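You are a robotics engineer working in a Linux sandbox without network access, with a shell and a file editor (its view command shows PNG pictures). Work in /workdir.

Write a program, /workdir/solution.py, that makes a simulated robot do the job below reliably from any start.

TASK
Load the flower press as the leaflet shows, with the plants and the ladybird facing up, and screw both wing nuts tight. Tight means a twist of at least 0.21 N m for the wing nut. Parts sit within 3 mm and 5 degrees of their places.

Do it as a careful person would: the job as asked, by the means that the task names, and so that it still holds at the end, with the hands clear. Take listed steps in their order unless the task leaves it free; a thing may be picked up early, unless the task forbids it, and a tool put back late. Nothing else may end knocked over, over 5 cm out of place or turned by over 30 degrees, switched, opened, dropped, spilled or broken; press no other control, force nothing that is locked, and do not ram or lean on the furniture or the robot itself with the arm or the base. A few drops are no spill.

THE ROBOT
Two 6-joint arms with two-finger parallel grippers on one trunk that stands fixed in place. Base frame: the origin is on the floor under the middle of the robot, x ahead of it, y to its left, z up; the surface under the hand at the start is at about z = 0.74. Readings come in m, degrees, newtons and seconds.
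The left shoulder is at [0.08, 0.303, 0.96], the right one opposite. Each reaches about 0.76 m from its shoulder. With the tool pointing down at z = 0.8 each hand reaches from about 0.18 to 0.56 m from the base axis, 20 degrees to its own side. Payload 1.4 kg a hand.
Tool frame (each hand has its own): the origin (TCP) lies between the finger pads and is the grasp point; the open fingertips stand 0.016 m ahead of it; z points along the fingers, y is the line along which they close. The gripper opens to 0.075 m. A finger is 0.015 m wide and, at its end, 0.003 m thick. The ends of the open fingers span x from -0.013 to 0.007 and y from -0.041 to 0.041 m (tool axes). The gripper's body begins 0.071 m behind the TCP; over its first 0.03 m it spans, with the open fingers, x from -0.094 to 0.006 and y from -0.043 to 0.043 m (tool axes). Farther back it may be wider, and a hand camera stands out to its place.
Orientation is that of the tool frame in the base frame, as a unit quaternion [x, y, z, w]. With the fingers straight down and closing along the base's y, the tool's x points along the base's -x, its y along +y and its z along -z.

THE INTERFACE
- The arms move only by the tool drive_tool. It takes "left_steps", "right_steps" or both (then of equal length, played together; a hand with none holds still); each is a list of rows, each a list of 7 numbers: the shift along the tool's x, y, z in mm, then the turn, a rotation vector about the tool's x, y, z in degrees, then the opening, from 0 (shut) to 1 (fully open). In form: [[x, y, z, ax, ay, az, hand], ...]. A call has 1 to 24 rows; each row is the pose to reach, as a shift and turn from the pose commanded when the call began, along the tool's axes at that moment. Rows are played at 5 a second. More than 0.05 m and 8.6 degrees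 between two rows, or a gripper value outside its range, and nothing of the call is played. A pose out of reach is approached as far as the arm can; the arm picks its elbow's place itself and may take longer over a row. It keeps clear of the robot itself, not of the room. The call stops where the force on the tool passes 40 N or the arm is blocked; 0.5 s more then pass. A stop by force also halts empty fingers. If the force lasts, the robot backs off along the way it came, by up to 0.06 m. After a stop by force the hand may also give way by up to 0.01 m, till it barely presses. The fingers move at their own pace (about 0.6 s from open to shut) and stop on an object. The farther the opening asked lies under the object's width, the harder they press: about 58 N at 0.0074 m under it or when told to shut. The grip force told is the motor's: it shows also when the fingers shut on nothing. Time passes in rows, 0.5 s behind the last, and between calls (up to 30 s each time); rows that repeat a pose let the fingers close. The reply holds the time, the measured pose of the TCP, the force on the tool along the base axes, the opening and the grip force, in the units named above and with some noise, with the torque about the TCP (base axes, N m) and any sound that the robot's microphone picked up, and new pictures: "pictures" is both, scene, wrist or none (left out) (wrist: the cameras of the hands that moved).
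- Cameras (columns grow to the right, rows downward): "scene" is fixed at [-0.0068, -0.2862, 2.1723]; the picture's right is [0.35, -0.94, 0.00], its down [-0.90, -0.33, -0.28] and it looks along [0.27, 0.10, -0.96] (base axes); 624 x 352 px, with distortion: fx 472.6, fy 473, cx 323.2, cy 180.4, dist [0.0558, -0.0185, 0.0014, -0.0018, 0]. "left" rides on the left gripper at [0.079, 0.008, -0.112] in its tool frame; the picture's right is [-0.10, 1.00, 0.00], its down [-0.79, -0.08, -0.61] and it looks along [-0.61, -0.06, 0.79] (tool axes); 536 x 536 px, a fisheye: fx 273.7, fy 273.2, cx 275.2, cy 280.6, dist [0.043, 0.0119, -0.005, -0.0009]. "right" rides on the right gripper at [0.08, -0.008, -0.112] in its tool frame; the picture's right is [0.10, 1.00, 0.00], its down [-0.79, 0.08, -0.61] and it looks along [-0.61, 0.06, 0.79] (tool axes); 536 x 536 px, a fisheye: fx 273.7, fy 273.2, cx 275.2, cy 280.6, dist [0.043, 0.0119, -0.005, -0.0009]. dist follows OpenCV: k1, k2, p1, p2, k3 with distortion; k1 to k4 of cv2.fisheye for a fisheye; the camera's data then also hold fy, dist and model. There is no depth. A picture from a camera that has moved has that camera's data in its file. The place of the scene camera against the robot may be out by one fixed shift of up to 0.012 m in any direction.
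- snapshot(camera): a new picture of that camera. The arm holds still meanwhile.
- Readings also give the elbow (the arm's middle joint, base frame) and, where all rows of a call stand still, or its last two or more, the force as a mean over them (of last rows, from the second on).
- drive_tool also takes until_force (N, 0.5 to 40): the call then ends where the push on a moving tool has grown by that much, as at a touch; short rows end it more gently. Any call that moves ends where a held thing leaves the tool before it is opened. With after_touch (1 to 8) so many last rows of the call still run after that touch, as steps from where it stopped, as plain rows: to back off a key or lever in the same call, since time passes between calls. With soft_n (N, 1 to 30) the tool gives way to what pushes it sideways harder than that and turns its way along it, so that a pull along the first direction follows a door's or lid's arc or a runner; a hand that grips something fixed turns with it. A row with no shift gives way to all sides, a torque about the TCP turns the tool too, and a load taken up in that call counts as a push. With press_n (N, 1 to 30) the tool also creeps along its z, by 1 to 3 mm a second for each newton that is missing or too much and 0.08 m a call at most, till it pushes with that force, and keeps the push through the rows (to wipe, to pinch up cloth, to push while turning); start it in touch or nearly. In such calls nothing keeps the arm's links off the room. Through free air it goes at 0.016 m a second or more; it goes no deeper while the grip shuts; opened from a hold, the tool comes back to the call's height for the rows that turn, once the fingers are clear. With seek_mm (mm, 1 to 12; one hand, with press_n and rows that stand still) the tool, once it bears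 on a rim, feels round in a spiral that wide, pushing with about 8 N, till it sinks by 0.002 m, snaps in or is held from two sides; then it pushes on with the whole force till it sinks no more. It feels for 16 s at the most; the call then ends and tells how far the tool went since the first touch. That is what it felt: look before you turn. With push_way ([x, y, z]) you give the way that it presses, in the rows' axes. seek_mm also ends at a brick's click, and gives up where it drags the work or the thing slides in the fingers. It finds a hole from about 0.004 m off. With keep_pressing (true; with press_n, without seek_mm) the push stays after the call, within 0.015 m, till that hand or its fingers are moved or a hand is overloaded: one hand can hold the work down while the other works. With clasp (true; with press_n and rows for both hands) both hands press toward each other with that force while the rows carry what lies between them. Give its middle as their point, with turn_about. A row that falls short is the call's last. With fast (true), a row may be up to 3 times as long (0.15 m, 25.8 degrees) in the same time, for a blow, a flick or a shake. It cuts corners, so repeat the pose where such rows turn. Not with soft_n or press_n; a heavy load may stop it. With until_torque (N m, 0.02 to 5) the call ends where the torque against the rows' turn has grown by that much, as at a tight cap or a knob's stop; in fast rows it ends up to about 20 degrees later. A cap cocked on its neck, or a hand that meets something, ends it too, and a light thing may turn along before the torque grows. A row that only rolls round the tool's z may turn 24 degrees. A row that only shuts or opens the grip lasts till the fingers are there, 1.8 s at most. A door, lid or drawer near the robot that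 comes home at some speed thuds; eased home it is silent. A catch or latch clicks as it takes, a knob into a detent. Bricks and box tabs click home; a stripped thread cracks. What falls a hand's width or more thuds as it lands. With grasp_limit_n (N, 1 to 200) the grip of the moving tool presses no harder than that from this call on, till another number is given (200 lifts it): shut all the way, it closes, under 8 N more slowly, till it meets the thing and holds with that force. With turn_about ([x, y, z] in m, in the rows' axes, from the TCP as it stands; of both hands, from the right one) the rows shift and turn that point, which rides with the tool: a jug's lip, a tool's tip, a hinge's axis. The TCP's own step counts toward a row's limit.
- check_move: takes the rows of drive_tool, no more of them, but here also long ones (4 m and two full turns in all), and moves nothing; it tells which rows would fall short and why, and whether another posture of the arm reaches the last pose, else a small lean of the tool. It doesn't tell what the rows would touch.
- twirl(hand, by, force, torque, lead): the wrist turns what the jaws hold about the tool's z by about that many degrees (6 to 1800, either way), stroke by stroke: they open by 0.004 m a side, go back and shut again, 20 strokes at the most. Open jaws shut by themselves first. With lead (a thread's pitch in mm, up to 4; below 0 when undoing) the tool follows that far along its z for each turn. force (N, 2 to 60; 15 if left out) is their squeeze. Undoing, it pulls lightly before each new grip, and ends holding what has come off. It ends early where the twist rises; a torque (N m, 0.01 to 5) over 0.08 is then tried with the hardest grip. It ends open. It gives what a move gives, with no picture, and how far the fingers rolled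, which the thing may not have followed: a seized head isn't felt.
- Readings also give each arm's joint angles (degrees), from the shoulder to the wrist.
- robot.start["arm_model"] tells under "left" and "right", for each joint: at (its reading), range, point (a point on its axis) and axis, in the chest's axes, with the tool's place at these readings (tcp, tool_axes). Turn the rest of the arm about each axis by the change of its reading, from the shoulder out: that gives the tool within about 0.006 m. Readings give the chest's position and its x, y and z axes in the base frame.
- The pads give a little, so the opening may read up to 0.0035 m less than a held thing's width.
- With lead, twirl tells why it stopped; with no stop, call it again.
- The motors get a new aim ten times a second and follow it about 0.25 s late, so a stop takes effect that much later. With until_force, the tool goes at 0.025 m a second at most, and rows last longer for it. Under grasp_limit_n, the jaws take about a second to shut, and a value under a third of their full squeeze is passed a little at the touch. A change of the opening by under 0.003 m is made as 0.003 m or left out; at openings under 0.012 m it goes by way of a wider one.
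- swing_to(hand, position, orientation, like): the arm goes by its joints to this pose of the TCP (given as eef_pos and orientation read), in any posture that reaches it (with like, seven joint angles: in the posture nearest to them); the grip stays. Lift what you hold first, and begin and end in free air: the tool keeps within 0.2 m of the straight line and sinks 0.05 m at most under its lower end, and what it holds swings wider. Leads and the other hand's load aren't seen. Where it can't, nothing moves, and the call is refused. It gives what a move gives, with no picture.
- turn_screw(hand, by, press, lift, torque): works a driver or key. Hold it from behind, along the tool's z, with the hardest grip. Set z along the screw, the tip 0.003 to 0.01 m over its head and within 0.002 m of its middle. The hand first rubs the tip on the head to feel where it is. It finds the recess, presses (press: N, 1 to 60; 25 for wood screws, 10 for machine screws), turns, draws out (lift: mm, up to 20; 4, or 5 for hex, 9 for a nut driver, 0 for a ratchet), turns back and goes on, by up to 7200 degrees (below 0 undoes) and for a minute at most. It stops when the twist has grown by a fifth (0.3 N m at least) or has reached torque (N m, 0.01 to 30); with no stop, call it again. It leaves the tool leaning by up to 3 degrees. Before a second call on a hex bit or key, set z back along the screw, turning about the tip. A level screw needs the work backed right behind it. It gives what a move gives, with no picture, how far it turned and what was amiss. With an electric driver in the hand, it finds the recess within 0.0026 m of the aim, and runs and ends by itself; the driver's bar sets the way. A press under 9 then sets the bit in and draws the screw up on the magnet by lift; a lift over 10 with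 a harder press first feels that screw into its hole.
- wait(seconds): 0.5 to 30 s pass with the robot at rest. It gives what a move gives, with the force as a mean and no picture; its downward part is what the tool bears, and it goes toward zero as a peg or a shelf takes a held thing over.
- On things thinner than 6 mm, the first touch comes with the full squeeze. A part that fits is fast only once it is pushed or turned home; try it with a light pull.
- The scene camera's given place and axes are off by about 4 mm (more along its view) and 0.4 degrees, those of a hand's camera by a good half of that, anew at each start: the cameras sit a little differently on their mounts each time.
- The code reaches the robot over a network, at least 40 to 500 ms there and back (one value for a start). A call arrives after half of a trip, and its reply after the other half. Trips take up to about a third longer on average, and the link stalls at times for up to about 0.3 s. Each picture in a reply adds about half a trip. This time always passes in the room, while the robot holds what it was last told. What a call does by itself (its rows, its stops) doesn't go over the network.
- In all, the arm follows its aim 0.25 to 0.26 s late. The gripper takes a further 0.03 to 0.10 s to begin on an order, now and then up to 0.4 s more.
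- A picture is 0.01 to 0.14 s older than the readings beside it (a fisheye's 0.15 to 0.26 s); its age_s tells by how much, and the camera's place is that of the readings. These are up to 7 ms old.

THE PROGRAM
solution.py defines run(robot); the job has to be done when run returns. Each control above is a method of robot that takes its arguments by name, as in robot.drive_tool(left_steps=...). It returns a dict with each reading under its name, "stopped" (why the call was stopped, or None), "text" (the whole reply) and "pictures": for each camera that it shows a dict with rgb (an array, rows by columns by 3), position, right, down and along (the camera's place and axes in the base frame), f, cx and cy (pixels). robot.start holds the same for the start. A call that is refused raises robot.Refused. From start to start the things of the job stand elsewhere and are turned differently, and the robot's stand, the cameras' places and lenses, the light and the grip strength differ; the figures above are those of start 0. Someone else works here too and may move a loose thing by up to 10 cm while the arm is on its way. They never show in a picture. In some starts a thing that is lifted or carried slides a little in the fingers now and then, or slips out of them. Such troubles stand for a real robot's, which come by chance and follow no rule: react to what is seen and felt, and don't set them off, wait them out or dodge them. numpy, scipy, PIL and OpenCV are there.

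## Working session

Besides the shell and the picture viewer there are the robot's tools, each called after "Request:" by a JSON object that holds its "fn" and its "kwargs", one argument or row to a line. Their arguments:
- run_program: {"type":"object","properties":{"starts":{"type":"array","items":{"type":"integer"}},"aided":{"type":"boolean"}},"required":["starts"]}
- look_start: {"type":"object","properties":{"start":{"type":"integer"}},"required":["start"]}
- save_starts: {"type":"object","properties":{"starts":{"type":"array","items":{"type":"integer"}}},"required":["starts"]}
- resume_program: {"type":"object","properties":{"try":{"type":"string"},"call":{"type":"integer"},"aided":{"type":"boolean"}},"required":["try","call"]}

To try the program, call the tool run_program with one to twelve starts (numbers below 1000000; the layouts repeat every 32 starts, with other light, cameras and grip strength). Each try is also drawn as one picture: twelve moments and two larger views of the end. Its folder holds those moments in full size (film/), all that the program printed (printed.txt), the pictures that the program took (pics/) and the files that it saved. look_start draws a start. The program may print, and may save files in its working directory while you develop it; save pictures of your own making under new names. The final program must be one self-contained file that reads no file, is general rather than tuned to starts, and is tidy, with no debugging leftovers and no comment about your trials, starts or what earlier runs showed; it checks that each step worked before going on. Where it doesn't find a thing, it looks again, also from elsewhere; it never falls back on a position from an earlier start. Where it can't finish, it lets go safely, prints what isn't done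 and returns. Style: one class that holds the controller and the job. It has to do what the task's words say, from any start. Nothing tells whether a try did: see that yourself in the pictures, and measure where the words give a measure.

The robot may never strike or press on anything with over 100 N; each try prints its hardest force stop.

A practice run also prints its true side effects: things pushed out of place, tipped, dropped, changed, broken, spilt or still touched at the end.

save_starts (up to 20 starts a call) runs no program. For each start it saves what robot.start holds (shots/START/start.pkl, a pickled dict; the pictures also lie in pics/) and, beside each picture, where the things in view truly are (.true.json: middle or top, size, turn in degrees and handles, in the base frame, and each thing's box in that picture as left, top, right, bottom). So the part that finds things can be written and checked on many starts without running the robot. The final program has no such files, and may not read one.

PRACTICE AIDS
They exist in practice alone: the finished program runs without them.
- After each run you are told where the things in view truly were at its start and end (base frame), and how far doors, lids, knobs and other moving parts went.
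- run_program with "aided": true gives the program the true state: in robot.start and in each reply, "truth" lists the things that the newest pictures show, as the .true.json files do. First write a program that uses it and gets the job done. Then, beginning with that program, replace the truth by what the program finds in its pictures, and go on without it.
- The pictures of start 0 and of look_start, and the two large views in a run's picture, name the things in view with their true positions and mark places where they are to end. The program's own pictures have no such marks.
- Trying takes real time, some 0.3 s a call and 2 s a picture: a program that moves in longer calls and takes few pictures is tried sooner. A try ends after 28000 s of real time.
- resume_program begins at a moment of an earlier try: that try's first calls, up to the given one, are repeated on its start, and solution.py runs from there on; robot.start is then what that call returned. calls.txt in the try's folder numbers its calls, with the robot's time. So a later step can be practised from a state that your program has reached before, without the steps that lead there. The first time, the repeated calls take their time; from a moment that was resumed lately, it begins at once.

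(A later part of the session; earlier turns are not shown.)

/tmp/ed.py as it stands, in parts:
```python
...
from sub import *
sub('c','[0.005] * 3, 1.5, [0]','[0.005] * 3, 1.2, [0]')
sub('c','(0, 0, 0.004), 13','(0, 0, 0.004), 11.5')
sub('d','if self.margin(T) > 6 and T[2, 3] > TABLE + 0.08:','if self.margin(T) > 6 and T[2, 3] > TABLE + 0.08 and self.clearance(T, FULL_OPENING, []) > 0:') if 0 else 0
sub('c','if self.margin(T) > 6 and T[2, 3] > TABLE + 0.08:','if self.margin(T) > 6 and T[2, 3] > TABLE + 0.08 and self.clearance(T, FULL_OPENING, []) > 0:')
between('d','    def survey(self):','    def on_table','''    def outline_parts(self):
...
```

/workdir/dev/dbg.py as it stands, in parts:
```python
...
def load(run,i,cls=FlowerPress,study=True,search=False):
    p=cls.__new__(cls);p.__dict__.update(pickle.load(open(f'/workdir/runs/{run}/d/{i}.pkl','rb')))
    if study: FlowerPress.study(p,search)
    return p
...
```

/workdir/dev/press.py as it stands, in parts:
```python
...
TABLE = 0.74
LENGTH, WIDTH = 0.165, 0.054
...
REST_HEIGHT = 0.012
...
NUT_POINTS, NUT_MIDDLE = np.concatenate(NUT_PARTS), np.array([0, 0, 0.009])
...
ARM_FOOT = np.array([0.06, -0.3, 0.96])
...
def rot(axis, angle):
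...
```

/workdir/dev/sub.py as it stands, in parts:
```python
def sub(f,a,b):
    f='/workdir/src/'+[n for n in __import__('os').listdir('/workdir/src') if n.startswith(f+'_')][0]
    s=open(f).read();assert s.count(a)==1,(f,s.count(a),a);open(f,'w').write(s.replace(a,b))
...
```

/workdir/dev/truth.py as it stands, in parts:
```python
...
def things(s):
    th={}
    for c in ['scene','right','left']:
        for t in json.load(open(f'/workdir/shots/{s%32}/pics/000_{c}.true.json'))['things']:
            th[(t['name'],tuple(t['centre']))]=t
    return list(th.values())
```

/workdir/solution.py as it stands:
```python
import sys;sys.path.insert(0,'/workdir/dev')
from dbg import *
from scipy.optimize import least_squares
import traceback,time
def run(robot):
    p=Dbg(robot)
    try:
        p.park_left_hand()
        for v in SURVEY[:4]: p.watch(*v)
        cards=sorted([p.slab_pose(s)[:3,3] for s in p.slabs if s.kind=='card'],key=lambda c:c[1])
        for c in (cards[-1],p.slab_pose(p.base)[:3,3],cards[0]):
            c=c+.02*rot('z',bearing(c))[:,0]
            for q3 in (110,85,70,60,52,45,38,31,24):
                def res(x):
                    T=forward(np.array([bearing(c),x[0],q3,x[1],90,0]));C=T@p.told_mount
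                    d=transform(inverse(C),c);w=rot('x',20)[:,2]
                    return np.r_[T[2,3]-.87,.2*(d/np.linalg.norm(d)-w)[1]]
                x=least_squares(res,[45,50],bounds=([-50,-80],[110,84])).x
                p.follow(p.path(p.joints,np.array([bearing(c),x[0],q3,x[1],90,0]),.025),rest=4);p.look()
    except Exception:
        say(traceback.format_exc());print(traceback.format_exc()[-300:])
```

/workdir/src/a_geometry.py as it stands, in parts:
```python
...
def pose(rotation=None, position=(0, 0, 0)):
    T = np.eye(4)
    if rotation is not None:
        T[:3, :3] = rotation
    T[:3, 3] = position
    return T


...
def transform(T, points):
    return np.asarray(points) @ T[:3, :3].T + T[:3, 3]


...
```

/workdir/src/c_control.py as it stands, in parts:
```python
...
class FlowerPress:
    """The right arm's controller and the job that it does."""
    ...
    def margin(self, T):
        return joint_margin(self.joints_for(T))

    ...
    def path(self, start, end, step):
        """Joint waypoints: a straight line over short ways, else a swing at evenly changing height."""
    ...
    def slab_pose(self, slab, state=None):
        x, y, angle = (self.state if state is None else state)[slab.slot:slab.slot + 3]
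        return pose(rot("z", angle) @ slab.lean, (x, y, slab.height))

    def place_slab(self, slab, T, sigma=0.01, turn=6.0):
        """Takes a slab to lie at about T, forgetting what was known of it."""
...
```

```bash
cd /workdir && cat src/g_screw.py dev/dbg.py dev/far.py dev/sub.py dev/build.py dev/lg.sh
```

```text
    # ------------------------------------------------------------ bringing the press within reach

    def on_bolt(self, side, height, press=None):
        """The pose of a nut with its foot so high over a bolt's top and its wings where a stroke begins."""
        point = transform(self.slab_pose(self.base) if press is None else press, [side * HOLE_X, 0, BOLT_TOP + height])
        return pose(rot("z", bearing(point) + 5), point)

    def stroke_margin(self, side, press=None):
        """The least joint margin of a half turn round a bolt."""
        start = self.on_bolt(side, 0.004, press)
        return min(self.margin(self.nut_grip(start @ pose(rot("z", -angle)), 0, SCREW_LEAN)) for angle in range(0, 181, 45))

    def is_free_for_press(self, T, room):
        points = transform(T, slab_points(17, room) + [0, 0, 0.001])
        return all(box_distance(box, points).min() > 0 for box in self.obstacles(self.base))

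    def press_grip(self, goal):
        """A pose in the press's frame that pinches its long sides both where it stands and at a goal, or None."""
        here, boxes, others = self.slab_pose(self.base), self.obstacles(), self.obstacles(self.base)
        for _, grip in self.sheet_grips(-0.004, (0,)):
            if (all(self.margin(shift(z=z) @ T @ grip) > 3 for T in (here, goal) for z in (0, 0.022))
                    and self.clearance(here @ grip, SHEET_OPENING, boxes) > 0
                    and self.clearance(goal @ grip, SHEET_OPENING, others) > 0):
                return grip
        return None

    def move_press(self, goal, grip):
        """Pinches the press by its long sides and sets it down at a goal."""
        planned = self.slab_pose(self.base)
        self.travel(self.raised(planned @ grip, 0.055), grip=SHEET_OPENING / FULL_OPENING)
        self.look()
        here = self.slab_pose(self.base)
        if self.base.seen and np.linalg.norm(here[:3, 3] - planned[:3, 3]) < 0.01:
            self.reach(self.raised(here @ grip, 0.04), 0.002, 0.004, 2, step=0.008)
            self.reach(here @ grip, 0.002, 0.002, 2, 3, step=0.005)
            if abs(self.set_grip(0, SHEET_SQUEEZE, 7) - WIDTH) < 0.004:
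                lift = shift(z=0.022)
                self.move(lift @ here @ grip, lift @ goal @ grip, step=0.006, learn=False)
                self.lower_onto(shift(z=-0.001) @ goal @ grip, 0.004)
                self.place_slab(self.base, goal, 0.004, 3.0)
                self.base.along = goal[:2, 0]
            self.let_go(SHEET_OPENING, 0.055)
        self.find_press()

    def bring_within_reach(self, side):
        """Moves the press, no more than need be, if the hand can't turn a nut on this bolt where it stands."""
        for _ in range(4):
            if self.stroke_margin(side) > 9:
                return
            here, steps = self.slab_pose(self.base), np.arange(-0.2, 0.201, 0.01)
            moves = sorted(itertools.product(steps, steps, range(-90, 91, 15)),
                           key=lambda move: np.hypot(move[0], move[1]) + 0.001 * abs(move[2]))
            for x, y, turn in moves:
                goal = shift(x, y) @ here @ pose(rot("z", turn))
                radii = np.hypot(*(transform(goal, [(-HOLE_X, 0, 0), (HOLE_X, 0, 0)]) - ARM_FOOT)[:, :2].T)
                if (0.24 < radii.min() and radii.max() < 0.495 and self.on_table(goal[:2, 3], 0.02)
                        and all(self.on_table(point, -0.02) for point in transform(goal, slab_points(2)))
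                        and self.is_free_for_press(goal, 0.008) and self.stroke_margin(side, goal) > 14):
                    grip = self.press_grip(goal)
                    if grip is not None:
                        self.move_press(goal, grip)
                        break
            else:
                break
        if self.stroke_margin(side) < 3:
            raise RuntimeError("a bolt is out of the hand's reach")

    def put_press_back(self, home):
        for _ in range(3):
            error = untwist(inverse(home) @ self.slab_pose(self.base))
            if np.linalg.norm(error[3:]) < 0.035 and abs(np.degrees(error[2])) < 20:
                return
            goals = [home @ twist(share * error) for share in (0.15, 0.3, 0.45, 0.0)]
            goals = [goal for goal in goals if self.is_free_for_press(goal, 0.003) and self.press_grip(goal) is not None]
            if not goals:
                return
            self.move_press(goals[0], self.press_grip(goals[0]))

    # ------------------------------------------------------------ screwing

    def bear_down(self, T, start, end, **options):
        """Changes the force with which the hand presses down at T."""
        return self.follow([self.joints_for(T)] * 3, rest=1, press=np.linspace(start, end, 4)[1:], **options)

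    def turn_range(self, nut, tool, most):
        """How far the hand at a tool pose can turn a nut clockwise."""
        in_nut = inverse(nut.pose) @ tool
        angle = 0
        while angle < most and self.margin(nut.pose @ pose(rot("z", -angle - 5)) @ in_nut) > 3:
            angle += 5
        return min(angle, most)

    def read_twist(self, nut):
        """The torque against a clockwise turn about a nut's axis."""
        lever = self.tool()[:3, 3] - nut.pose[:3, 3]
        return self.reply["right_ft_torque"][2] + np.cross(lever, self.reply["right_contact_force"])[2]

    def turn_nut(self, nut, by, **options):
        """Turns the gripped nut clockwise about its axis while pressing it down; tells whether it ran freely."""
        start = self.tool()
        in_nut = inverse(nut.pose) @ start
        by = self.turn_range(nut, start, by)
        angles = np.linspace(0, by, int(np.ceil(by / 7.9)) + 1)[1:]
        free = self.bear_down(start, 0, RUN_PRESS) and by > 0 and self.follow(
            [self.joints_for(nut.pose @ pose(rot("z", -angle)) @ in_nut) for angle in angles],
            rest=0, press=RUN_PRESS, **options)
        if free:
            nut.idle_twists.append(self.read_twist(nut))
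        nut.pose = nut.pose @ pose(rot("z", wrap(heading(self.tool()) - heading(start) + 90) - 90))
        self.bear_down(nut.pose @ in_nut, RUN_PRESS * free, 0)
        return free

    def height_over_press(self, nut):
        """How high the held nut is over the press's underside, whether the press stands or hangs from it."""
        self.play([self.command] * 2, picture=True)
        self.take_view()
        standing = self.expect(self.base)[0]
        hanging = shift(*nut.in_camera[:3, 3] - transform(standing, [nut.side * HOLE_X, 0, BOLT_TOP - 0.002])) @ standing
        fits = [self.fit_stack(T, pose_doubt(3, 0.004), (8, 5, 3)) for T in (standing, hanging)]
        fits = [fit for fit in fits if fit is not None and fit.valid]
        if not fits or not nut.seen:
            return np.nan
        return (inverse(max(fits, key=lambda fit: fit.score).pose) @ nut.in_camera)[2, 3]

    def has_caught(self, nut):
        """Pulls lightly: a nut that has caught its thread takes the press along."""
        start, before = self.tool(), self.height_over_press(nut)
        self.move(self.raised(start, 0.009), step=0.003, learn=False)
        lift = self.tool()[2, 3] - start[2, 3]
        if not self.height_over_press(nut) - before < lift / 2:
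            return False
        self.move(start, step=0.003, learn=False)
        return True

    def start_nut(self, nut, side):
        """Sets the held nut on a bolt and turns it until its thread has caught; tells whether it has."""
        def target(height):
            return shift(*nudge) @ self.on_bolt(side, height) @ inverse(self.mount() @ nut.in_camera)

        def misfit(tool):
            error = untwist(inverse(self.on_bolt(side, 0.003)) @ shift(*-nudge) @ tool @ self.mount() @ nut.in_camera)
            return np.r_[np.degrees(error[:3]) / [2.5, 2.5, 6], error[3:] / [0.0006, 0.0006, 0.002]]

        nut.side, nut.idle_twists = side, []
        for attempt in range(8):
            nudge = 0.001 * (attempt > 1) * np.array([np.cos(2.4 * attempt), np.sin(2.4 * attempt), 0])
            swing = np.degrees(np.arcsin((self.mount() @ nut.in_camera)[0, 2]))
            if not self.holds_nut() or abs(swing - SCREW_LEAN) > 15 or min(self.margin(target(z)) for z in (0, 0.005)) < 1:
                return False
            self.travel(self.raised(target(0), 0.02))
            self.look(search=True)
            if not self.base.seen:
                self.find_press()
                continue
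            if self.holds_nut() and self.margin(target(0.003)) > 1:
                self.move(target(0.003), step=0.003)
                self.settle(misfit, 3)
                self.look()
            if not (self.holds_nut() and nut.seen and self.base.seen):
                continue
            self.settle(misfit, 6)
            self.move(target(-0.002), step=0.001, learn=False)
            nut.pose = pose(rot("z", heading(self.camera() @ nut.in_camera)), (self.camera() @ nut.in_camera)[:3, 3])
            self.turn_nut(nut, 180)
            caught = self.has_caught(nut)
            self.place_slab(self.base, self.slab_pose(self.base), 0.004, 3.0)
            if caught:
                return True
        return False

    def turn_back(self, nut):
        """Opens the hand, turns it back round the nut on its bolt, and looks."""
        self.set_grip(STROKE_OPENING, rows=1)
        back = 180 * np.floor((wrap(heading(self.on_bolt(nut.side, 0)) - heading(nut.pose) - 90) + 110) / 180)
        turns = np.linspace(0, back, int(back / 12) + 1)[1:] if back > 0 else [0]
        waypoints = [self.joints_for(shift(*-self.stroke_miss * turn / 180)
                                     @ self.nut_grip(nut.pose @ pose(rot("z", turn)), 0, SCREW_LEAN)) for turn in turns]
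        if min(map(joint_margin, waypoints)) < 0:
            nut.seen = None
            return
        self.place_slab(self.base, self.slab_pose(self.base), 0.002, 2.0 + 4 * (self.adrift or not self.base.seen))
        self.follow(waypoints, rest=5, learn=False, fast=True, picture=True)
        self.study(False)
        if nut.seen and back > 0:
            self.stroke_miss += 0.5 * np.clip(self.tool()[:3, 3] - self.stroke_grip(nut)[:3, 3], -0.004, 0.004)

    def stroke_grip(self, nut):
        """Of the two ways to grip a nut on its bolt, the one that leaves the most room to turn it."""
        ahead = wrap(heading(nut.pose) - heading(self.on_bolt(nut.side, 0)) + 70, 180) - 70
        nut.pose = pose(rot("z", heading(self.on_bolt(nut.side, 0)) + ahead), nut.pose[:3, 3])
        return self.nut_grip(nut.pose, 0, SCREW_LEAN)

    def return_to_nut(self, nut):
        """Backs off, finds the press, and comes down round the nut again; tells whether it is still on its bolt."""
        self.let_go(STROKE_OPENING)
        self.find_press()
        self.bring_within_reach(nut.side)
        for turn in (0, -60, -120):
            above = self.raised(self.nut_grip(self.on_bolt(nut.side, 0) @ pose(rot("z", turn)), 0, SCREW_LEAN), 0.03)
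            self.travel(above, grip=STROKE_OPENING / FULL_OPENING)
            self.look()
            if nut.seen:
                self.travel(self.raised(self.stroke_grip(nut), 0.03))
                self.move(self.stroke_grip(nut), step=0.005)
                self.look()
            if nut.seen:
                return True
        return False

    def tighten(self, nut):
        """Turns the gripped nut slowly while pressing it down hard; returns the twist that it came to bear."""
        start = self.tool()
        in_nut, idle = inverse(nut.pose) @ start, np.median(nut.idle_twists or [0.06])
        goal, force, twists = start, TIGHT_PRESS + 6, [0.0]
        self.bear_down(start, 0, force)
        for angle in np.arange(3, self.turn_range(nut, start, 60), 3):
            force = np.clip(force + 0.5 * (TIGHT_PRESS - self.reply["right_contact_force"][2]), TIGHT_PRESS, 46)
            goal = nut.pose @ pose(rot("z", -angle)) @ in_nut
            if not self.follow([self.joints_for(goal)], rest=2, press=force):
                force = 0
                break
            twists.append(self.read_twist(nut) - idle)
            if min(twists[-2:]) > TIGHT + 0.07 or (angle > 20 and max(twists) < 0.08):
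                break
        nut.pose = nut.pose @ pose(rot("z", heading(self.tool()) - heading(start)))
        self.bear_down(nut.pose @ in_nut, force, 0)
        return np.max(np.minimum(twists, [0, *twists[:-1]]))

    def run_down(self, nut):
        """Screws a nut that has caught down its bolt, half a turn at a time, and tight; tells whether it is."""
        self.held, self.fitted[nut.side] = None, nut
        nut.height, nut.twist, seated = -0.002, 0.0, False
        for _ in range(30):
            before = heading(self.slab_pose(self.base))
            self.turn_back(nut)
            if not (nut.seen and self.base.misses < 2 and self.stroke_margin(nut.side) > 1) and not self.return_to_nut(nut):
                del self.fitted[nut.side]
                return False
            nut.height = np.clip(nut.pose[2, 3] - TABLE - BOLT_TOP, -0.008, 0)
            seated = seated or abs(wrap(heading(self.slab_pose(self.base)) - before)) > 10
            grip = self.stroke_grip(nut)
            miss = untwist(inverse(grip) @ self.tool())
            if np.linalg.norm(miss[3:]) > 0.002 or abs(np.degrees(miss[2])) > 4:
                self.reach(grip, tries=2, step=0.008)
            if abs(self.set_grip(0, STROKE_SQUEEZE, 4) - WING_SPAN) > 0.004:
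                continue
            if not seated:
                end = heading(self.on_bolt(nut.side, 0)) - 180
                seated = not self.turn_nut(nut, wrap(heading(nut.pose) - end - 110) + 110, until_torque=0.12)
                continue
            nut.twist = max(nut.twist, self.tighten(nut))
            if nut.twist > TIGHT + 0.03:
                self.let_go(STROKE_OPENING)
                self.place_slab(self.base, self.slab_pose(self.base), 0.005, 5.0)
                return True
            seated = nut.twist > 0.08
        raise RuntimeError("a wing nut doesn't get tight")

    def fasten(self, side):
        for _ in range(6):
            self.find_press()
            self.bring_within_reach(side)
            nut = self.take_nut()
            if self.start_nut(nut, side):
                if self.run_down(nut):
                    return
            else:
                self.put_away()
        raise RuntimeError("a wing nut doesn't go onto its bolt")

    # ------------------------------------------------------------ the job

    def put_away(self):
        """Lays whatever the hand holds on a free part of the table."""
        if self.held is not None and self.reply["right_width"] > 0.02:
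            boxes, held = self.obstacles(), self.mount() @ self.held.in_camera
            is_nut = self.held.kind == "nut"
            for spot, turn in itertools.product(self.free_spots(boxes), range(0, 360, 20)):
                place = pose(rot("z", turn), spot) @ inverse(held)
                if (self.margin(place) > 10 and self.can_reach(place, FULL_OPENING, boxes)
                        and (is_nut or self.is_free_for_press(place @ held, 0.003))):
                    self.travel(self.raised(place, 0.02))
                    self.lower_onto(place, 0.005)
                    break
        self.let_go(min(self.reply["right_width"] + 0.014, FULL_OPENING))

    def check_press(self):
        """Looks whether the loaded press stands with both nuts down on the ladybird board."""
        unseen = set(self.fitted)
        for turn in (0, 50, -50, 90):
            if unseen:
                self.find_press(turn)
                unseen -= {side for side, nut in self.fitted.items()
                           if nut.seen and nut.pose[2, 3] < TABLE + self.stack_height() + 0.004}
        if unseen:
            raise RuntimeError("a wing nut isn't seen down on the board")

    def do_job(self):
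        self.park_left_hand()
        self.survey()
        self.choose_way_round()
        for kind in LEAFLET:
            self.load_sheet(kind)
        self.read_facing()
        home = self.slab_pose(self.base)
        for side in sorted((-1, 1), key=lambda side: -self.stroke_margin(side)):
            self.fasten(side)
        self.find_press()
        self.put_press_back(home)
        self.check_press()

    def run(self):
        try:
            self.do_job()
            print("The press is loaded; its wing nuts bore %s N m."
                  % " and ".join("%.2f" % nut.twist for nut in self.fitted.values()))
        except (RuntimeError, self.robot.Refused) as trouble:
            tight = sum(nut.twist > TIGHT for nut in self.fitted.values())
            print("Not done: %s. %d of 5 sheets are loaded and %d of 2 wing nuts are tight."
                  % (trouble, len(self.stack), tight))
            self.put_away()
        self.travel(pose(DOWN, (0.32, -0.35, TABLE + 0.2)))


def run(robot):
    FlowerPress(robot).run()
import sys,pickle,os;sys.path.insert(0,'/workdir/dev')
from press import *
import press
np.set_printoptions(precision=2,suppress=True,linewidth=190,floatmode='fixed',sign=' ')
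_f=None
def say(*a):
    global _f
    _f=_f or open('log.txt','w')
    print(*a,file=_f,flush=True)
def show(T): return '(%.1f %.1f %.1f | h%.2f rx%.2f ry%.2f)'%(*(T[:3,3]*1e3),heading(T),np.degrees(np.arcsin(T[2,1])),-np.degrees(np.arcsin(T[2,0])))
def shown(T): return '(%.1f %.1f %.1f | h%.1f tilt %.1f roll %.1f)'%(*(T[:3,3]*1e3),heading(T),tilt(T),np.degrees(np.arcsin(T[2,0])))
def draw(view,rgb,fits,scale=2):
    im=cv2.resize(np.asarray(rgb)[:,:,::-1],None,fx=scale,fy=scale,interpolation=cv2.INTER_CUBIC).copy()
    cs,_=cv2.findContours(cv2.resize(view.hidden,None,fx=scale,fy=scale,interpolation=0),cv2.RETR_LIST,1);cv2.drawContours(im,cs,-1,(255,0,255),1)
    for f in fits:
        for u,g,s in zip(project(view,transform(f.pose,f.edges[:,:3])),f.good,f.seen):
            if s: cv2.circle(im,tuple(np.round((u+.5)*scale-.5).astype(int)),1,(0,255,0) if g else (0,0,255),-1)
    return im
TRACE={'pick_nut','put_nut_down','plan_transfer','load_sheet','slide_sheet','sits_on_press','pick_sheet','thread_sheet','start_nut','has_caught','height_over_press','tighten','run_down','return_to_nut','move_press','put_away','turn_nut','resume_command','fasten','read_facing','check_press','survey'}
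class Dbg(FlowerPress):
    n=0;calls=0;verbose=False
    def take_reply(s,r):
        super().take_reply(r);s.calls+=1
        snd=[l for l in r['text'].split('\n') if 'sound' in l or 'heard' in l]
        if s.verbose or r['stopped'] or snd: say('  call',s.calls,'t',r['time'],'tool',show(s.tool()@pose(DOWN)),'w',r['right_width'],'F',r['right_contact_force'],r['right_ft_torque'][2],(r['stopped'] or '')[:70],snd or '')
    def take_view(s):
        pre={k:v for k,v in s.__dict__.items() if k not in('robot','view')}
        os.makedirs('d',exist_ok=True);s.n+=1
        pickle.dump(pre,open(f'd/{s.n}.pkl','wb'))
        for b in s.slabs+list(s.fitted.values()): b.fit=None
        super().take_view()
    def read_twist(s,nut):
        t=super().read_twist(nut);say('   twist %.2f Fz %.0f h %.1f'%(t,s.reply['right_contact_force'][2],heading(s.tool())));return t
    def study(s,search):
        super().study(search)
        L=s.slabs+[n for n in s.nuts if search and n.seen]+([s.held] if s.held is not None else [])+list(s.fitted.values())
        fits=[b.fit for b in L if getattr(b,'fit',None) is not None]
        fits+=[f.sheet for f in fits if hasattr(f,'sheet')]
        cv2.imwrite(f'd/{s.n}.jpg',draw(s.view,s.reply['pictures']['right']['rgb'],fits))
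        ex=''
        if s.base is not None:
            B=s.slab_pose(s.base);ex='B %.0f %.0f %.0f'%(*B[:2,3]*1e3,heading(B))
            for n in [s.held]+list(s.fitted.values()):
                if n is not None and n.kind=='nut' and n.seen and hasattr(n,'side'):
                    W=s.camera()@n.fit.pose;d=(W[:3,3]-s.on_bolt(n.side,0)[:3,3])*1e3
                    if np.linalg.norm(W[:3,3]-s.tool()[:3,3])<.06: ex+=' n-b %.1f %.1f %.1f tilt %.0f'%(*d,tilt(W))+(' miss %.1f %.1f %.1f'%tuple(1e3*(s.tool()[:3,3]-s.nut_grip(n.pose,0 if n.pose[:2,1]@s.tool()[:2,0]<0 else 180,SCREW_LEAN)[:3,3])) if n is not s.held else '')
        say('PIC',s.n,'c',s.calls,'t%.0f'%s.reply['time'],' '.join('%s:%s%s'%(b.kind[:4],str(b.seen)[0],'(%.2f,%.0f)'%(b.fit.score,getattr(b.fit,'surprise',100*getattr(b.fit,'match',-.01))) if getattr(b,'fit',None) is not None else '') for b in L if b.seen is not None or b is s.base),ex,*true_nuts(s.reply))
    def __getattribute__(s,n):
        f=object.__getattribute__(s,n)
        if n in TRACE:
            def g(*a,**k):
                n in('turn_nut','height_over_press','sits_on_press','has_caught','pick_sheet','thread_sheet') or say('>',n,s.calls,*[getattr(x,'kind',x if isinstance(x,(str,int,float)) else '') for x in a]);r=f(*a,**k)
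                say('<',n,s.calls,r if not isinstance(r,SimpleNamespace) else {k:(show(v) if isinstance(v,np.ndarray) and v.shape==(4,4) else v) for k,v in r.__dict__.items()});return r
            return g
        return f
    def report(s):
        for b in s.nuts: say('    nut',shown(b.pose),b.sure,b.misses)
        for b in s.slabs: say('   ',b.kind,show(s.slab_pose(b)))
        say('   off',s.state[OFFSET],'sag',s.state[SAG],'play',s.state[PLAY],'\n   mount',s.state[MOUNT]*[57.3,57.3,57.3,1e3,1e3,1e3],'+-',np.sqrt(np.diag(s.covariance))[MOUNT]*[57.3,57.3,57.3,1e3,1e3,1e3],'shift',s.state[SHIFT]*1e3,'yield %.1f'%s.state[YIELD],'lag',s.lag[0],s.lag[1])
def flat(x,y,z,yaw,pitch=0,roll=0): return pose(rot('z',yaw)@rot('y',pitch)@rot('x',roll)@DOWN,(x,y,z))
def load(run,i,cls=FlowerPress,study=True,search=False):
    p=cls.__new__(cls);p.__dict__.update(pickle.load(open(f'/workdir/runs/{run}/d/{i}.pkl','rb')))
    if study: FlowerPress.study(p,search)
    return p
def plan(p,T,z,size,pitch):
    xs,ys=(np.arange(-s/2,s/2,pitch) for s in size)
    P=transform(T,np.dstack([*np.meshgrid(xs,-ys),np.full((len(ys),len(xs)),z)]))
    return sample(np.ascontiguousarray(p.reply['pictures']['right']['rgb'][:,:,::-1]),project(p.view,transform(inverse(p.view.camera),P)),cv2.INTER_CUBIC)
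def restore(robot,path):
    p=Dbg(robot) if 'right' in (robot.start.get('pictures') or {}) else Dbg.__new__(Dbg)
    p.__dict__.update(pickle.load(open(path,'rb')));p.robot=robot
    return p
def dump(p,name='end.pkl'):
    pickle.dump({k:v for k,v in p.__dict__.items() if k not in('robot','view')},open(name,'wb'))
def left_to(robot,point,bearing,dist=.09,z=.805,up=1):
    zz=np.array([np.cos(np.radians(bearing)),np.sin(np.radians(bearing)),0.]);zz=zz*np.cos(.2)+[0,0,-np.sin(.2)]
    y=np.array([0,0,up*1.]);y-=zz*(y@zz);y/=np.linalg.norm(y);x=np.cross(y,zz)
    q=Rotation.from_matrix(np.array([x,y,zz]).T).as_quat();P=np.array([*point[:2],z])-dist*zz*[1,1,0]
    r=robot.swing_to(hand='left',position=[*map(float,P+[0,0,.06])],orientation=[*map(float,q)])
    return robot.swing_to(hand='left',position=[*map(float,P)],orientation=[*map(float,q)])
_k=[0]
def side(robot,point,tag=''):
    pic=robot.snapshot(camera='left')['pictures']['left'];_k[0]+=1
    C=pose(np.array([pic['right'],pic['down'],pic['along']]).T,pic['position'])
    v=SimpleNamespace(focal=np.array([pic['f'],pic['fy']]),centre=np.array([pic['cx'],pic['cy']]),dist=np.array(pic['dist']))
    d=np.array(point)-C[:3,3];d[2]=0;d/=np.linalg.norm(d);r=np.cross(d,[0,0,1])
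    a,b=np.meshgrid(np.arange(-180,180)*2e-4,np.arange(180,-180,-1)*2e-4)
    P=np.array(point)+a[...,None]*r+b[...,None]*[0,0,1]
    im=sample(np.ascontiguousarray(pic['rgb'][:,:,::-1]),project(v,transform(inverse(C),P)),cv2.INTER_CUBIC)
    cv2.putText(im,'%d %s'%(_k[0],tag),(4,16),0,.5,(0,255,255),1);cv2.imwrite('side%02d.png'%_k[0],im);cv2.imwrite('sidefull.png',pic['rgb'][:,:,::-1])
def true_nuts(reply,base=[None]):
    L=reply.get('truth') or []
    for t in L:
        if t['name']=='flower press base': base[0]=t
    out=[]
    if base[0] is None: return out
    b=base[0];B=pose(rot('z',b['yaw']),(*b['centre'][:2],TABLE))
    for t in L:
        if t['name']=='wing nut':
            c=np.array(t['centre']);bolts=transform(B,[(-HOLE_X,0,BOLT_TOP),(HOLE_X,0,BOLT_TOP)]);k=np.linalg.norm(bolts-c,axis=1).argmin()
            if np.linalg.norm(bolts[k]-c)<.06: out.append('TRUE dxy %s foot %.0f top %.0f yaw %s tilt %s base %s %s'%((c-bolts[k])[:2]*1e3,1e3*(t['foot_top_z'][0]-.785),1e3*(t['foot_top_z'][1]-.785),t['yaw'],t.get('tilt'),b['centre'][:2],b['yaw']))
    return out
def loads(p):
    q=p.joints;c=backward(p.command);r=p.reply;T=forward(q)
    def fn(x):
        U=forward(x);return np.r_[U[:3,3],Rotation.from_matrix(U[:3,:3]@T[:3,:3].T).as_rotvec()]
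    J=jacobian(fn,q,1e-4)[1]*57.2958
    F=r.get('right_mean force') or r['right_contact_force']
    return '     d %s tau %s F %s M %s'%(c-q if c is not None else None,-J.T@np.r_[F,r['right_ft_torque']],np.array(F),np.array(r['right_ft_torque']))
def resumed(robot,run,i,search=True):
    p=restore(robot,f'/workdir/runs/{run}/d/{i}.pkl');p.robot=robot;p.n-=1
    for k,v in dict(facing=0,fitted={},leaflet_foot=np.inf,adrift=False,stroke_miss=np.zeros(3)).items(): p.__dict__.setdefault(k,v)
    p.study(search);return p

def whole(robot):
    import traceback,time
    p=Dbg(robot);t0=time.time()
    try: p.run()
    except Exception:
        say(traceback.format_exc());print(traceback.format_exc()[-400:])
    p.report();dump(p);print(p.stack,p.calls,p.n,'%.0f s'%(time.time()-t0))
import sys;sys.path.insert(0,'/workdir/dev')
from dbg import *
from truth import things
KIND={'flower press base':'base','daisy blotter':'daisy','fern blotter':'fern','corrugated card':'card','ladybird board':'ladybird'}
def world(s):
    r=SimpleNamespace(start=pickle.load(open(f'/workdir/shots/{s}/start.pkl','rb')))
    p=FlowerPress(r);p.state[:30]=0
    for t in things(s):
        k=KIND.get(t['name'])
        if k:
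            b=SimpleNamespace(kind=k,flat=True,seen=True,misses=0)
            if any(np.linalg.norm(p.slab_pose(o)[:2,3]-t['centre'][:2])<.01 for o in p.slabs): continue
            p.place_slab(b,pose(rot('z',t['yaw']),(*t['centre'][:2],TABLE+(k!='base')*REST_HEIGHT)))
            if k=='base': p.base=b
            else: p.rests.append(p.slab_pose(b))
        elif t['name']=='wing nut':
            p.nuts.append(SimpleNamespace(kind='nut',pose=pose(rot('z',t['yaw']),(*t['centre'][:2],TABLE))@pose(rot('x',90),(0,.009,.0067)),sure=True,misses=0,seen=True))
    p.footprints=[transform(T,[x*LENGTH/2,y*WIDTH/2,0])[:2] for T in p.rests for x in(-1,1) for y in(-1,1)]
    return p
if __name__=='__main__':
  for s in range(32):
    p=world(s);out=[]
    for k in LEAFLET:
        L=[b for b in p.slabs if b.kind==k]
        b=min(L,key=lambda b:p.slab_pose(b)[1,3]);T=p.slab_pose(b);pl=p.plan_sheet(b,T)
        front=[o.kind[0] for o in p.slabs if o is not b and o.kind!='base' and np.linalg.norm(p.slab_pose(o)[:2,3]-T[:2,3])<.1 and p.slab_pose(o)[0,3]<T[0,3]]
        r=np.hypot(*(T[:3,3]-ARM_FOOT)[:2])
        if pl is None or pl.cost>4: out.append('%s r%.2f %s front%s'%(k,r,'NONE' if pl is None else '%.1f'%pl.cost,front))
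        if pl is not None and p.turned is None: p.turned=pl.turned
        p.forget(b);p.stack.append(k)
    print(s,' | '.join(out))
def sub(f,a,b):
    f='/workdir/src/'+[n for n in __import__('os').listdir('/workdir/src') if n.startswith(f+'_')][0]
    s=open(f).read();assert s.count(a)==1,(f,s.count(a),a);open(f,'w').write(s.replace(a,b))
def between(f,a,b,new):
    f='/workdir/src/'+[n for n in __import__('os').listdir('/workdir/src') if n.startswith(f+'_')][0]
    s=open(f).read();i=s.index(a);j=s.index(b,i) if b else len(s);open(f,'w').write(s[:i]+new+s[j:])
import glob,sys
src=''.join(open(f).read() for f in sorted(glob.glob('/workdir/src/[a-z]_*.py')))
open('/workdir/dev/press.py','w').write(src)
if 'final' in sys.argv: open('/workdir/solution.py','w').write(src)
#!/bin/bash
# lg.sh RUN [from] [to]: condensed log
grep -v "^< turn_nut.*True\|resume_command\|^   twist\|^< fasten\|^< load_sheet\|^< height_over" /workdir/runs/$1/log.txt | awk '/^> run_down/{r=1} /^< run_down/{r=0} !(r&&/^PIC/&&!/:F/)' | sed 's/^PIC //' | cut -c1-${W:-150} | sed -n "${2:-1},${3:-400}p"
```

```bash
cd /workdir && python - <<'EOF'
s=open('/tmp/ed.py').read()
L=s.split('\n')
L=[l for l in L if not l.startswith("sub('c','[0.005]") and not l.startswith("sub('c','(0, 0, 0.004)") and not l.endswith('if 0 else 0')]
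s='\n'.join(L).replace("sub('c','if self.margin(T) > 6","sub('d','if self.margin(T) > 6")
open('/tmp/ed2.py','w').write(s)
EOF
head -5 /tmp/ed2.py; grep -n "def watch_pose" src/*; python /tmp/ed2.py; python dev/build.py; cat dev/truth.py; ls shots | wc -l; ls runs | tail -30
```

```text
import sys;sys.path.insert(0,'/workdir/dev')
from sub import *
sub('d','if self.margin(T) > 6 and T[2, 3] > TABLE + 0.08:','if self.margin(T) > 6 and T[2, 3] > TABLE + 0.08 and self.clearance(T, FULL_OPENING, []) > 0:')
between('d','    def survey(self):','    def on_table','''    def outline_parts(self):
        """Notes where the parts lie: the table surely reaches that far, and the leaflet stands behind them all."""
src/d_survey.py:1:    def watch_pose(self, point, distance, turn=0.0, lean=0.0):
import json
def things(s):
    th={}
    for c in ['scene','right','left']:
        for t in json.load(open(f'/workdir/shots/{s%32}/pics/000_{c}.true.json'))['things']:
            th[(t['name'],tuple(t['centre']))]=t
    return list(th.values())
32
012_start0
012_start3
013_start0
014_start0
015_start0
016_start0
017_start0
017_start9
018_start0
019_start0
020_start0
021_start0
022_start0
023_start0
024_start0
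025_start0
026_start0
027_start0
028_start0
029_start0
030_start0
031_start39
031_start40
031_start41
031_start50
032_start39
033_start39
034_start31
035_start31
035_start40
```

```bash
cd /workdir && cat > dev/far.py <<'EOF'
import sys;sys.path.insert(0,'/workdir/dev')
from dbg import *
from truth import things
KIND={'flower press base':'base','daisy blotter':'daisy','fern blotter':'fern','corrugated card':'card','ladybird board':'ladybird'}
def world(s):
    r=SimpleNamespace(start=pickle.load(open(f'/workdir/shots/{s}/start.pkl','rb')))
    p=FlowerPress(r);p.state[:33]=0
    for t in things(s):
        k=KIND.get(t['name'])
        if k:
            b=SimpleNamespace(kind=k,flat=True,seen=True,misses=0)
            if any(np.linalg.norm(p.slab_pose(o)[:2,3]-t['centre'][:2])<.01 for o in p.slabs): continue
            p.place_slab(b,pose(rot('z',t['yaw']),(*t['centre'][:2],TABLE+(k!='base')*REST_HEIGHT)))
            if k=='base': p.base=b
            else: p.rests.append(p.slab_pose(b))
        elif t['name']=='wing nut':
            if any(np.linalg.norm(transform(o.pose,NUT_MIDDLE)[:2]-t['centre'][:2])<.01 for o in p.nuts): continue
            p.nuts.append(SimpleNamespace(kind='nut',pose=pose(rot('z',t['yaw']),(*t['centre'][:2],TABLE))@pose(rot('x',90),(0,.009,.0067)),sure=True,misses=0,seen=True))
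    p.outline_parts()
    return p
EOF
python - <<'EOF'
import sys;sys.path.insert(0,'/workdir/dev')
from far import *
import json
for t in things(31): print({k:v for k,v in t.items() if k not in('box',)})
im=np.full((8*230,4*400,3),255,np.uint8)
for s in range(32):
    p=world(s);ox,oy=(s%4)*400,(s//4)*230
    def px(P): return np.int32(np.c_[ox+(0.12-P[:,1])*440,oy+(0.72-P[:,0])*440])
    cv2.putText(im,str(s),(ox+2,oy+16),0,.6,(0,0,0),2)
    a=np.linspace(-1.5,1.5,60)
    for r in (.3,.5,.6): cv2.polylines(im,[px(ARM_FOOT[:2]+r*np.c_[np.cos(a),np.sin(a)])[(lambda P:(P[:,0]>.2)&(P[:,1]<.12)&(P[:,1]>-.78))(ARM_FOOT[:2]+r*np.c_[np.cos(a),np.sin(a)])]],False,(200,200,200),1)
    for b in p.slabs:
        c=dict(base=(0,80,160),daisy=(220,150,80),fern=(150,120,240),card=(110,160,190),ladybird=(40,40,220))[b.kind]
        cv2.fillConvexPoly(im,px(transform(p.slab_pose(b),np.array([(1,1,0),(1,-1,0),(-1,-1,0),(-1,1,0)])*[LENGTH/2,WIDTH/2,0])),c)
    for n in p.nuts: cv2.polylines(im,[px(transform(n.pose,[(-.016,0,.009),(.016,0,.009)]))],False,(0,160,0),4)
    cv2.rectangle(im,(ox,oy),(ox+399,oy+229),(0,0,0),1)
cv2.imwrite('view/a.png',im)
EOF
```

```text
{'name': 'flower press base', 'centre': [0.574, -0.288, 0.762], 'size': [0.165, 0.054, 0.045], 'yaw': -178.0, 'tilt': 0, 'foot_top_z': [0.74, 0.785]}
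{'name': 'daisy blotter', 'centre': [0.599, -0.022, 0.753], 'size': [0.165, 0.054, 0.003], 'yaw': -65.0, 'tilt': 0, 'foot_top_z': [0.752, 0.755]}
{'name': 'corrugated card', 'centre': [0.542, -0.523, 0.754], 'size': [0.165, 0.054, 0.004], 'yaw': -85.0, 'tilt': 0, 'foot_top_z': [0.752, 0.756]}
{'name': 'fern blotter', 'centre': [0.632, -0.515, 0.753], 'size': [0.165, 0.054, 0.003], 'yaw': -85.0, 'tilt': 0, 'foot_top_z': [0.752, 0.755]}
{'name': 'corrugated card', 'centre': [0.517, -0.06, 0.754], 'size': [0.165, 0.054, 0.004], 'yaw': -65.0, 'tilt': 0, 'foot_top_z': [0.752, 0.756]}
{'name': 'ladybird board', 'centre': [0.68, 0.017, 0.756], 'size': [0.165, 0.054, 0.009], 'yaw': -65.0, 'tilt': 0, 'foot_top_z': [0.752, 0.761]}
{'name': 'wing nut', 'centre': [0.42, -0.139, 0.747], 'size': [0.033, 0.014, 0.018], 'yaw': 179.0, 'tilt': 90, 'foot_top_z': [0.74, 0.754]}
{'name': 'wing nut', 'centre': [0.566, -0.379, 0.747], 'size': [0.033, 0.014, 0.018], 'yaw': -77.0, 'tilt': 90, 'foot_top_z': [0.74, 0.754]}
{'name': 'stubby screwdriver', 'centre': [0.383, 0.271, 0.792], 'size': [0.095, 0.036, 0.033], 'yaw': 86.0, 'tilt': 83, 'foot_top_z': [0.743, 0.841], 'handles': [[0.382, 0.267, 0.818]]}
{'name': 'cross screw', 'centre': [0.383, 0.37, 0.752], 'size': [0.009, 0.009, 0.016], 'yaw': 90.0, 'tilt': 0, 'foot_top_z': [0.744, 0.76]}
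{'name': 'cross screw', 'centre': [0.383, 0.33, 0.752], 'size': [0.009, 0.009, 0.016], 'yaw': 110.0, 'tilt': 0, 'foot_top_z': [0.744, 0.76]}
{'name': 'fittings stand', 'centre': [0.383, 0.379, 0.758], 'size': [0.272, 0.049, 0.036], 'yaw': -90.0, 'tilt': 0, 'foot_top_z': [0.74, 0.776]}
{'name': 'name plate', 'centre': [0.383, 0.475, 0.762], 'size': [0.096, 0.022, 0.004], 'yaw': -90.0, 'tilt': 0, 'foot_top_z': [0.76, 0.764]}
{'name': 'dinosaur stand', 'centre': [0.514, 0.42, 0.748], 'size': [0.2, 0.122, 0.016], 'yaw': -90.0, 'tilt': 0, 'foot_top_z': [0.74, 0.756]}
{'name': 'tail spike piece', 'centre': [0.482, 0.185, 0.768], 'size': [0.005, 0.054, 0.048], 'yaw': 0.0, 'tilt': 0, 'foot_top_z': [0.744, 0.792]}
{'name': 'radio', 'centre': [-0.05, -0.748, 0.896], 'size': [0.26, 0.086, 0.192], 'yaw': 180.0, 'tilt': 0, 'foot_top_z': [0.8, 0.992], 'handles': [[-0.05, -0.748, 0.984]]}
```

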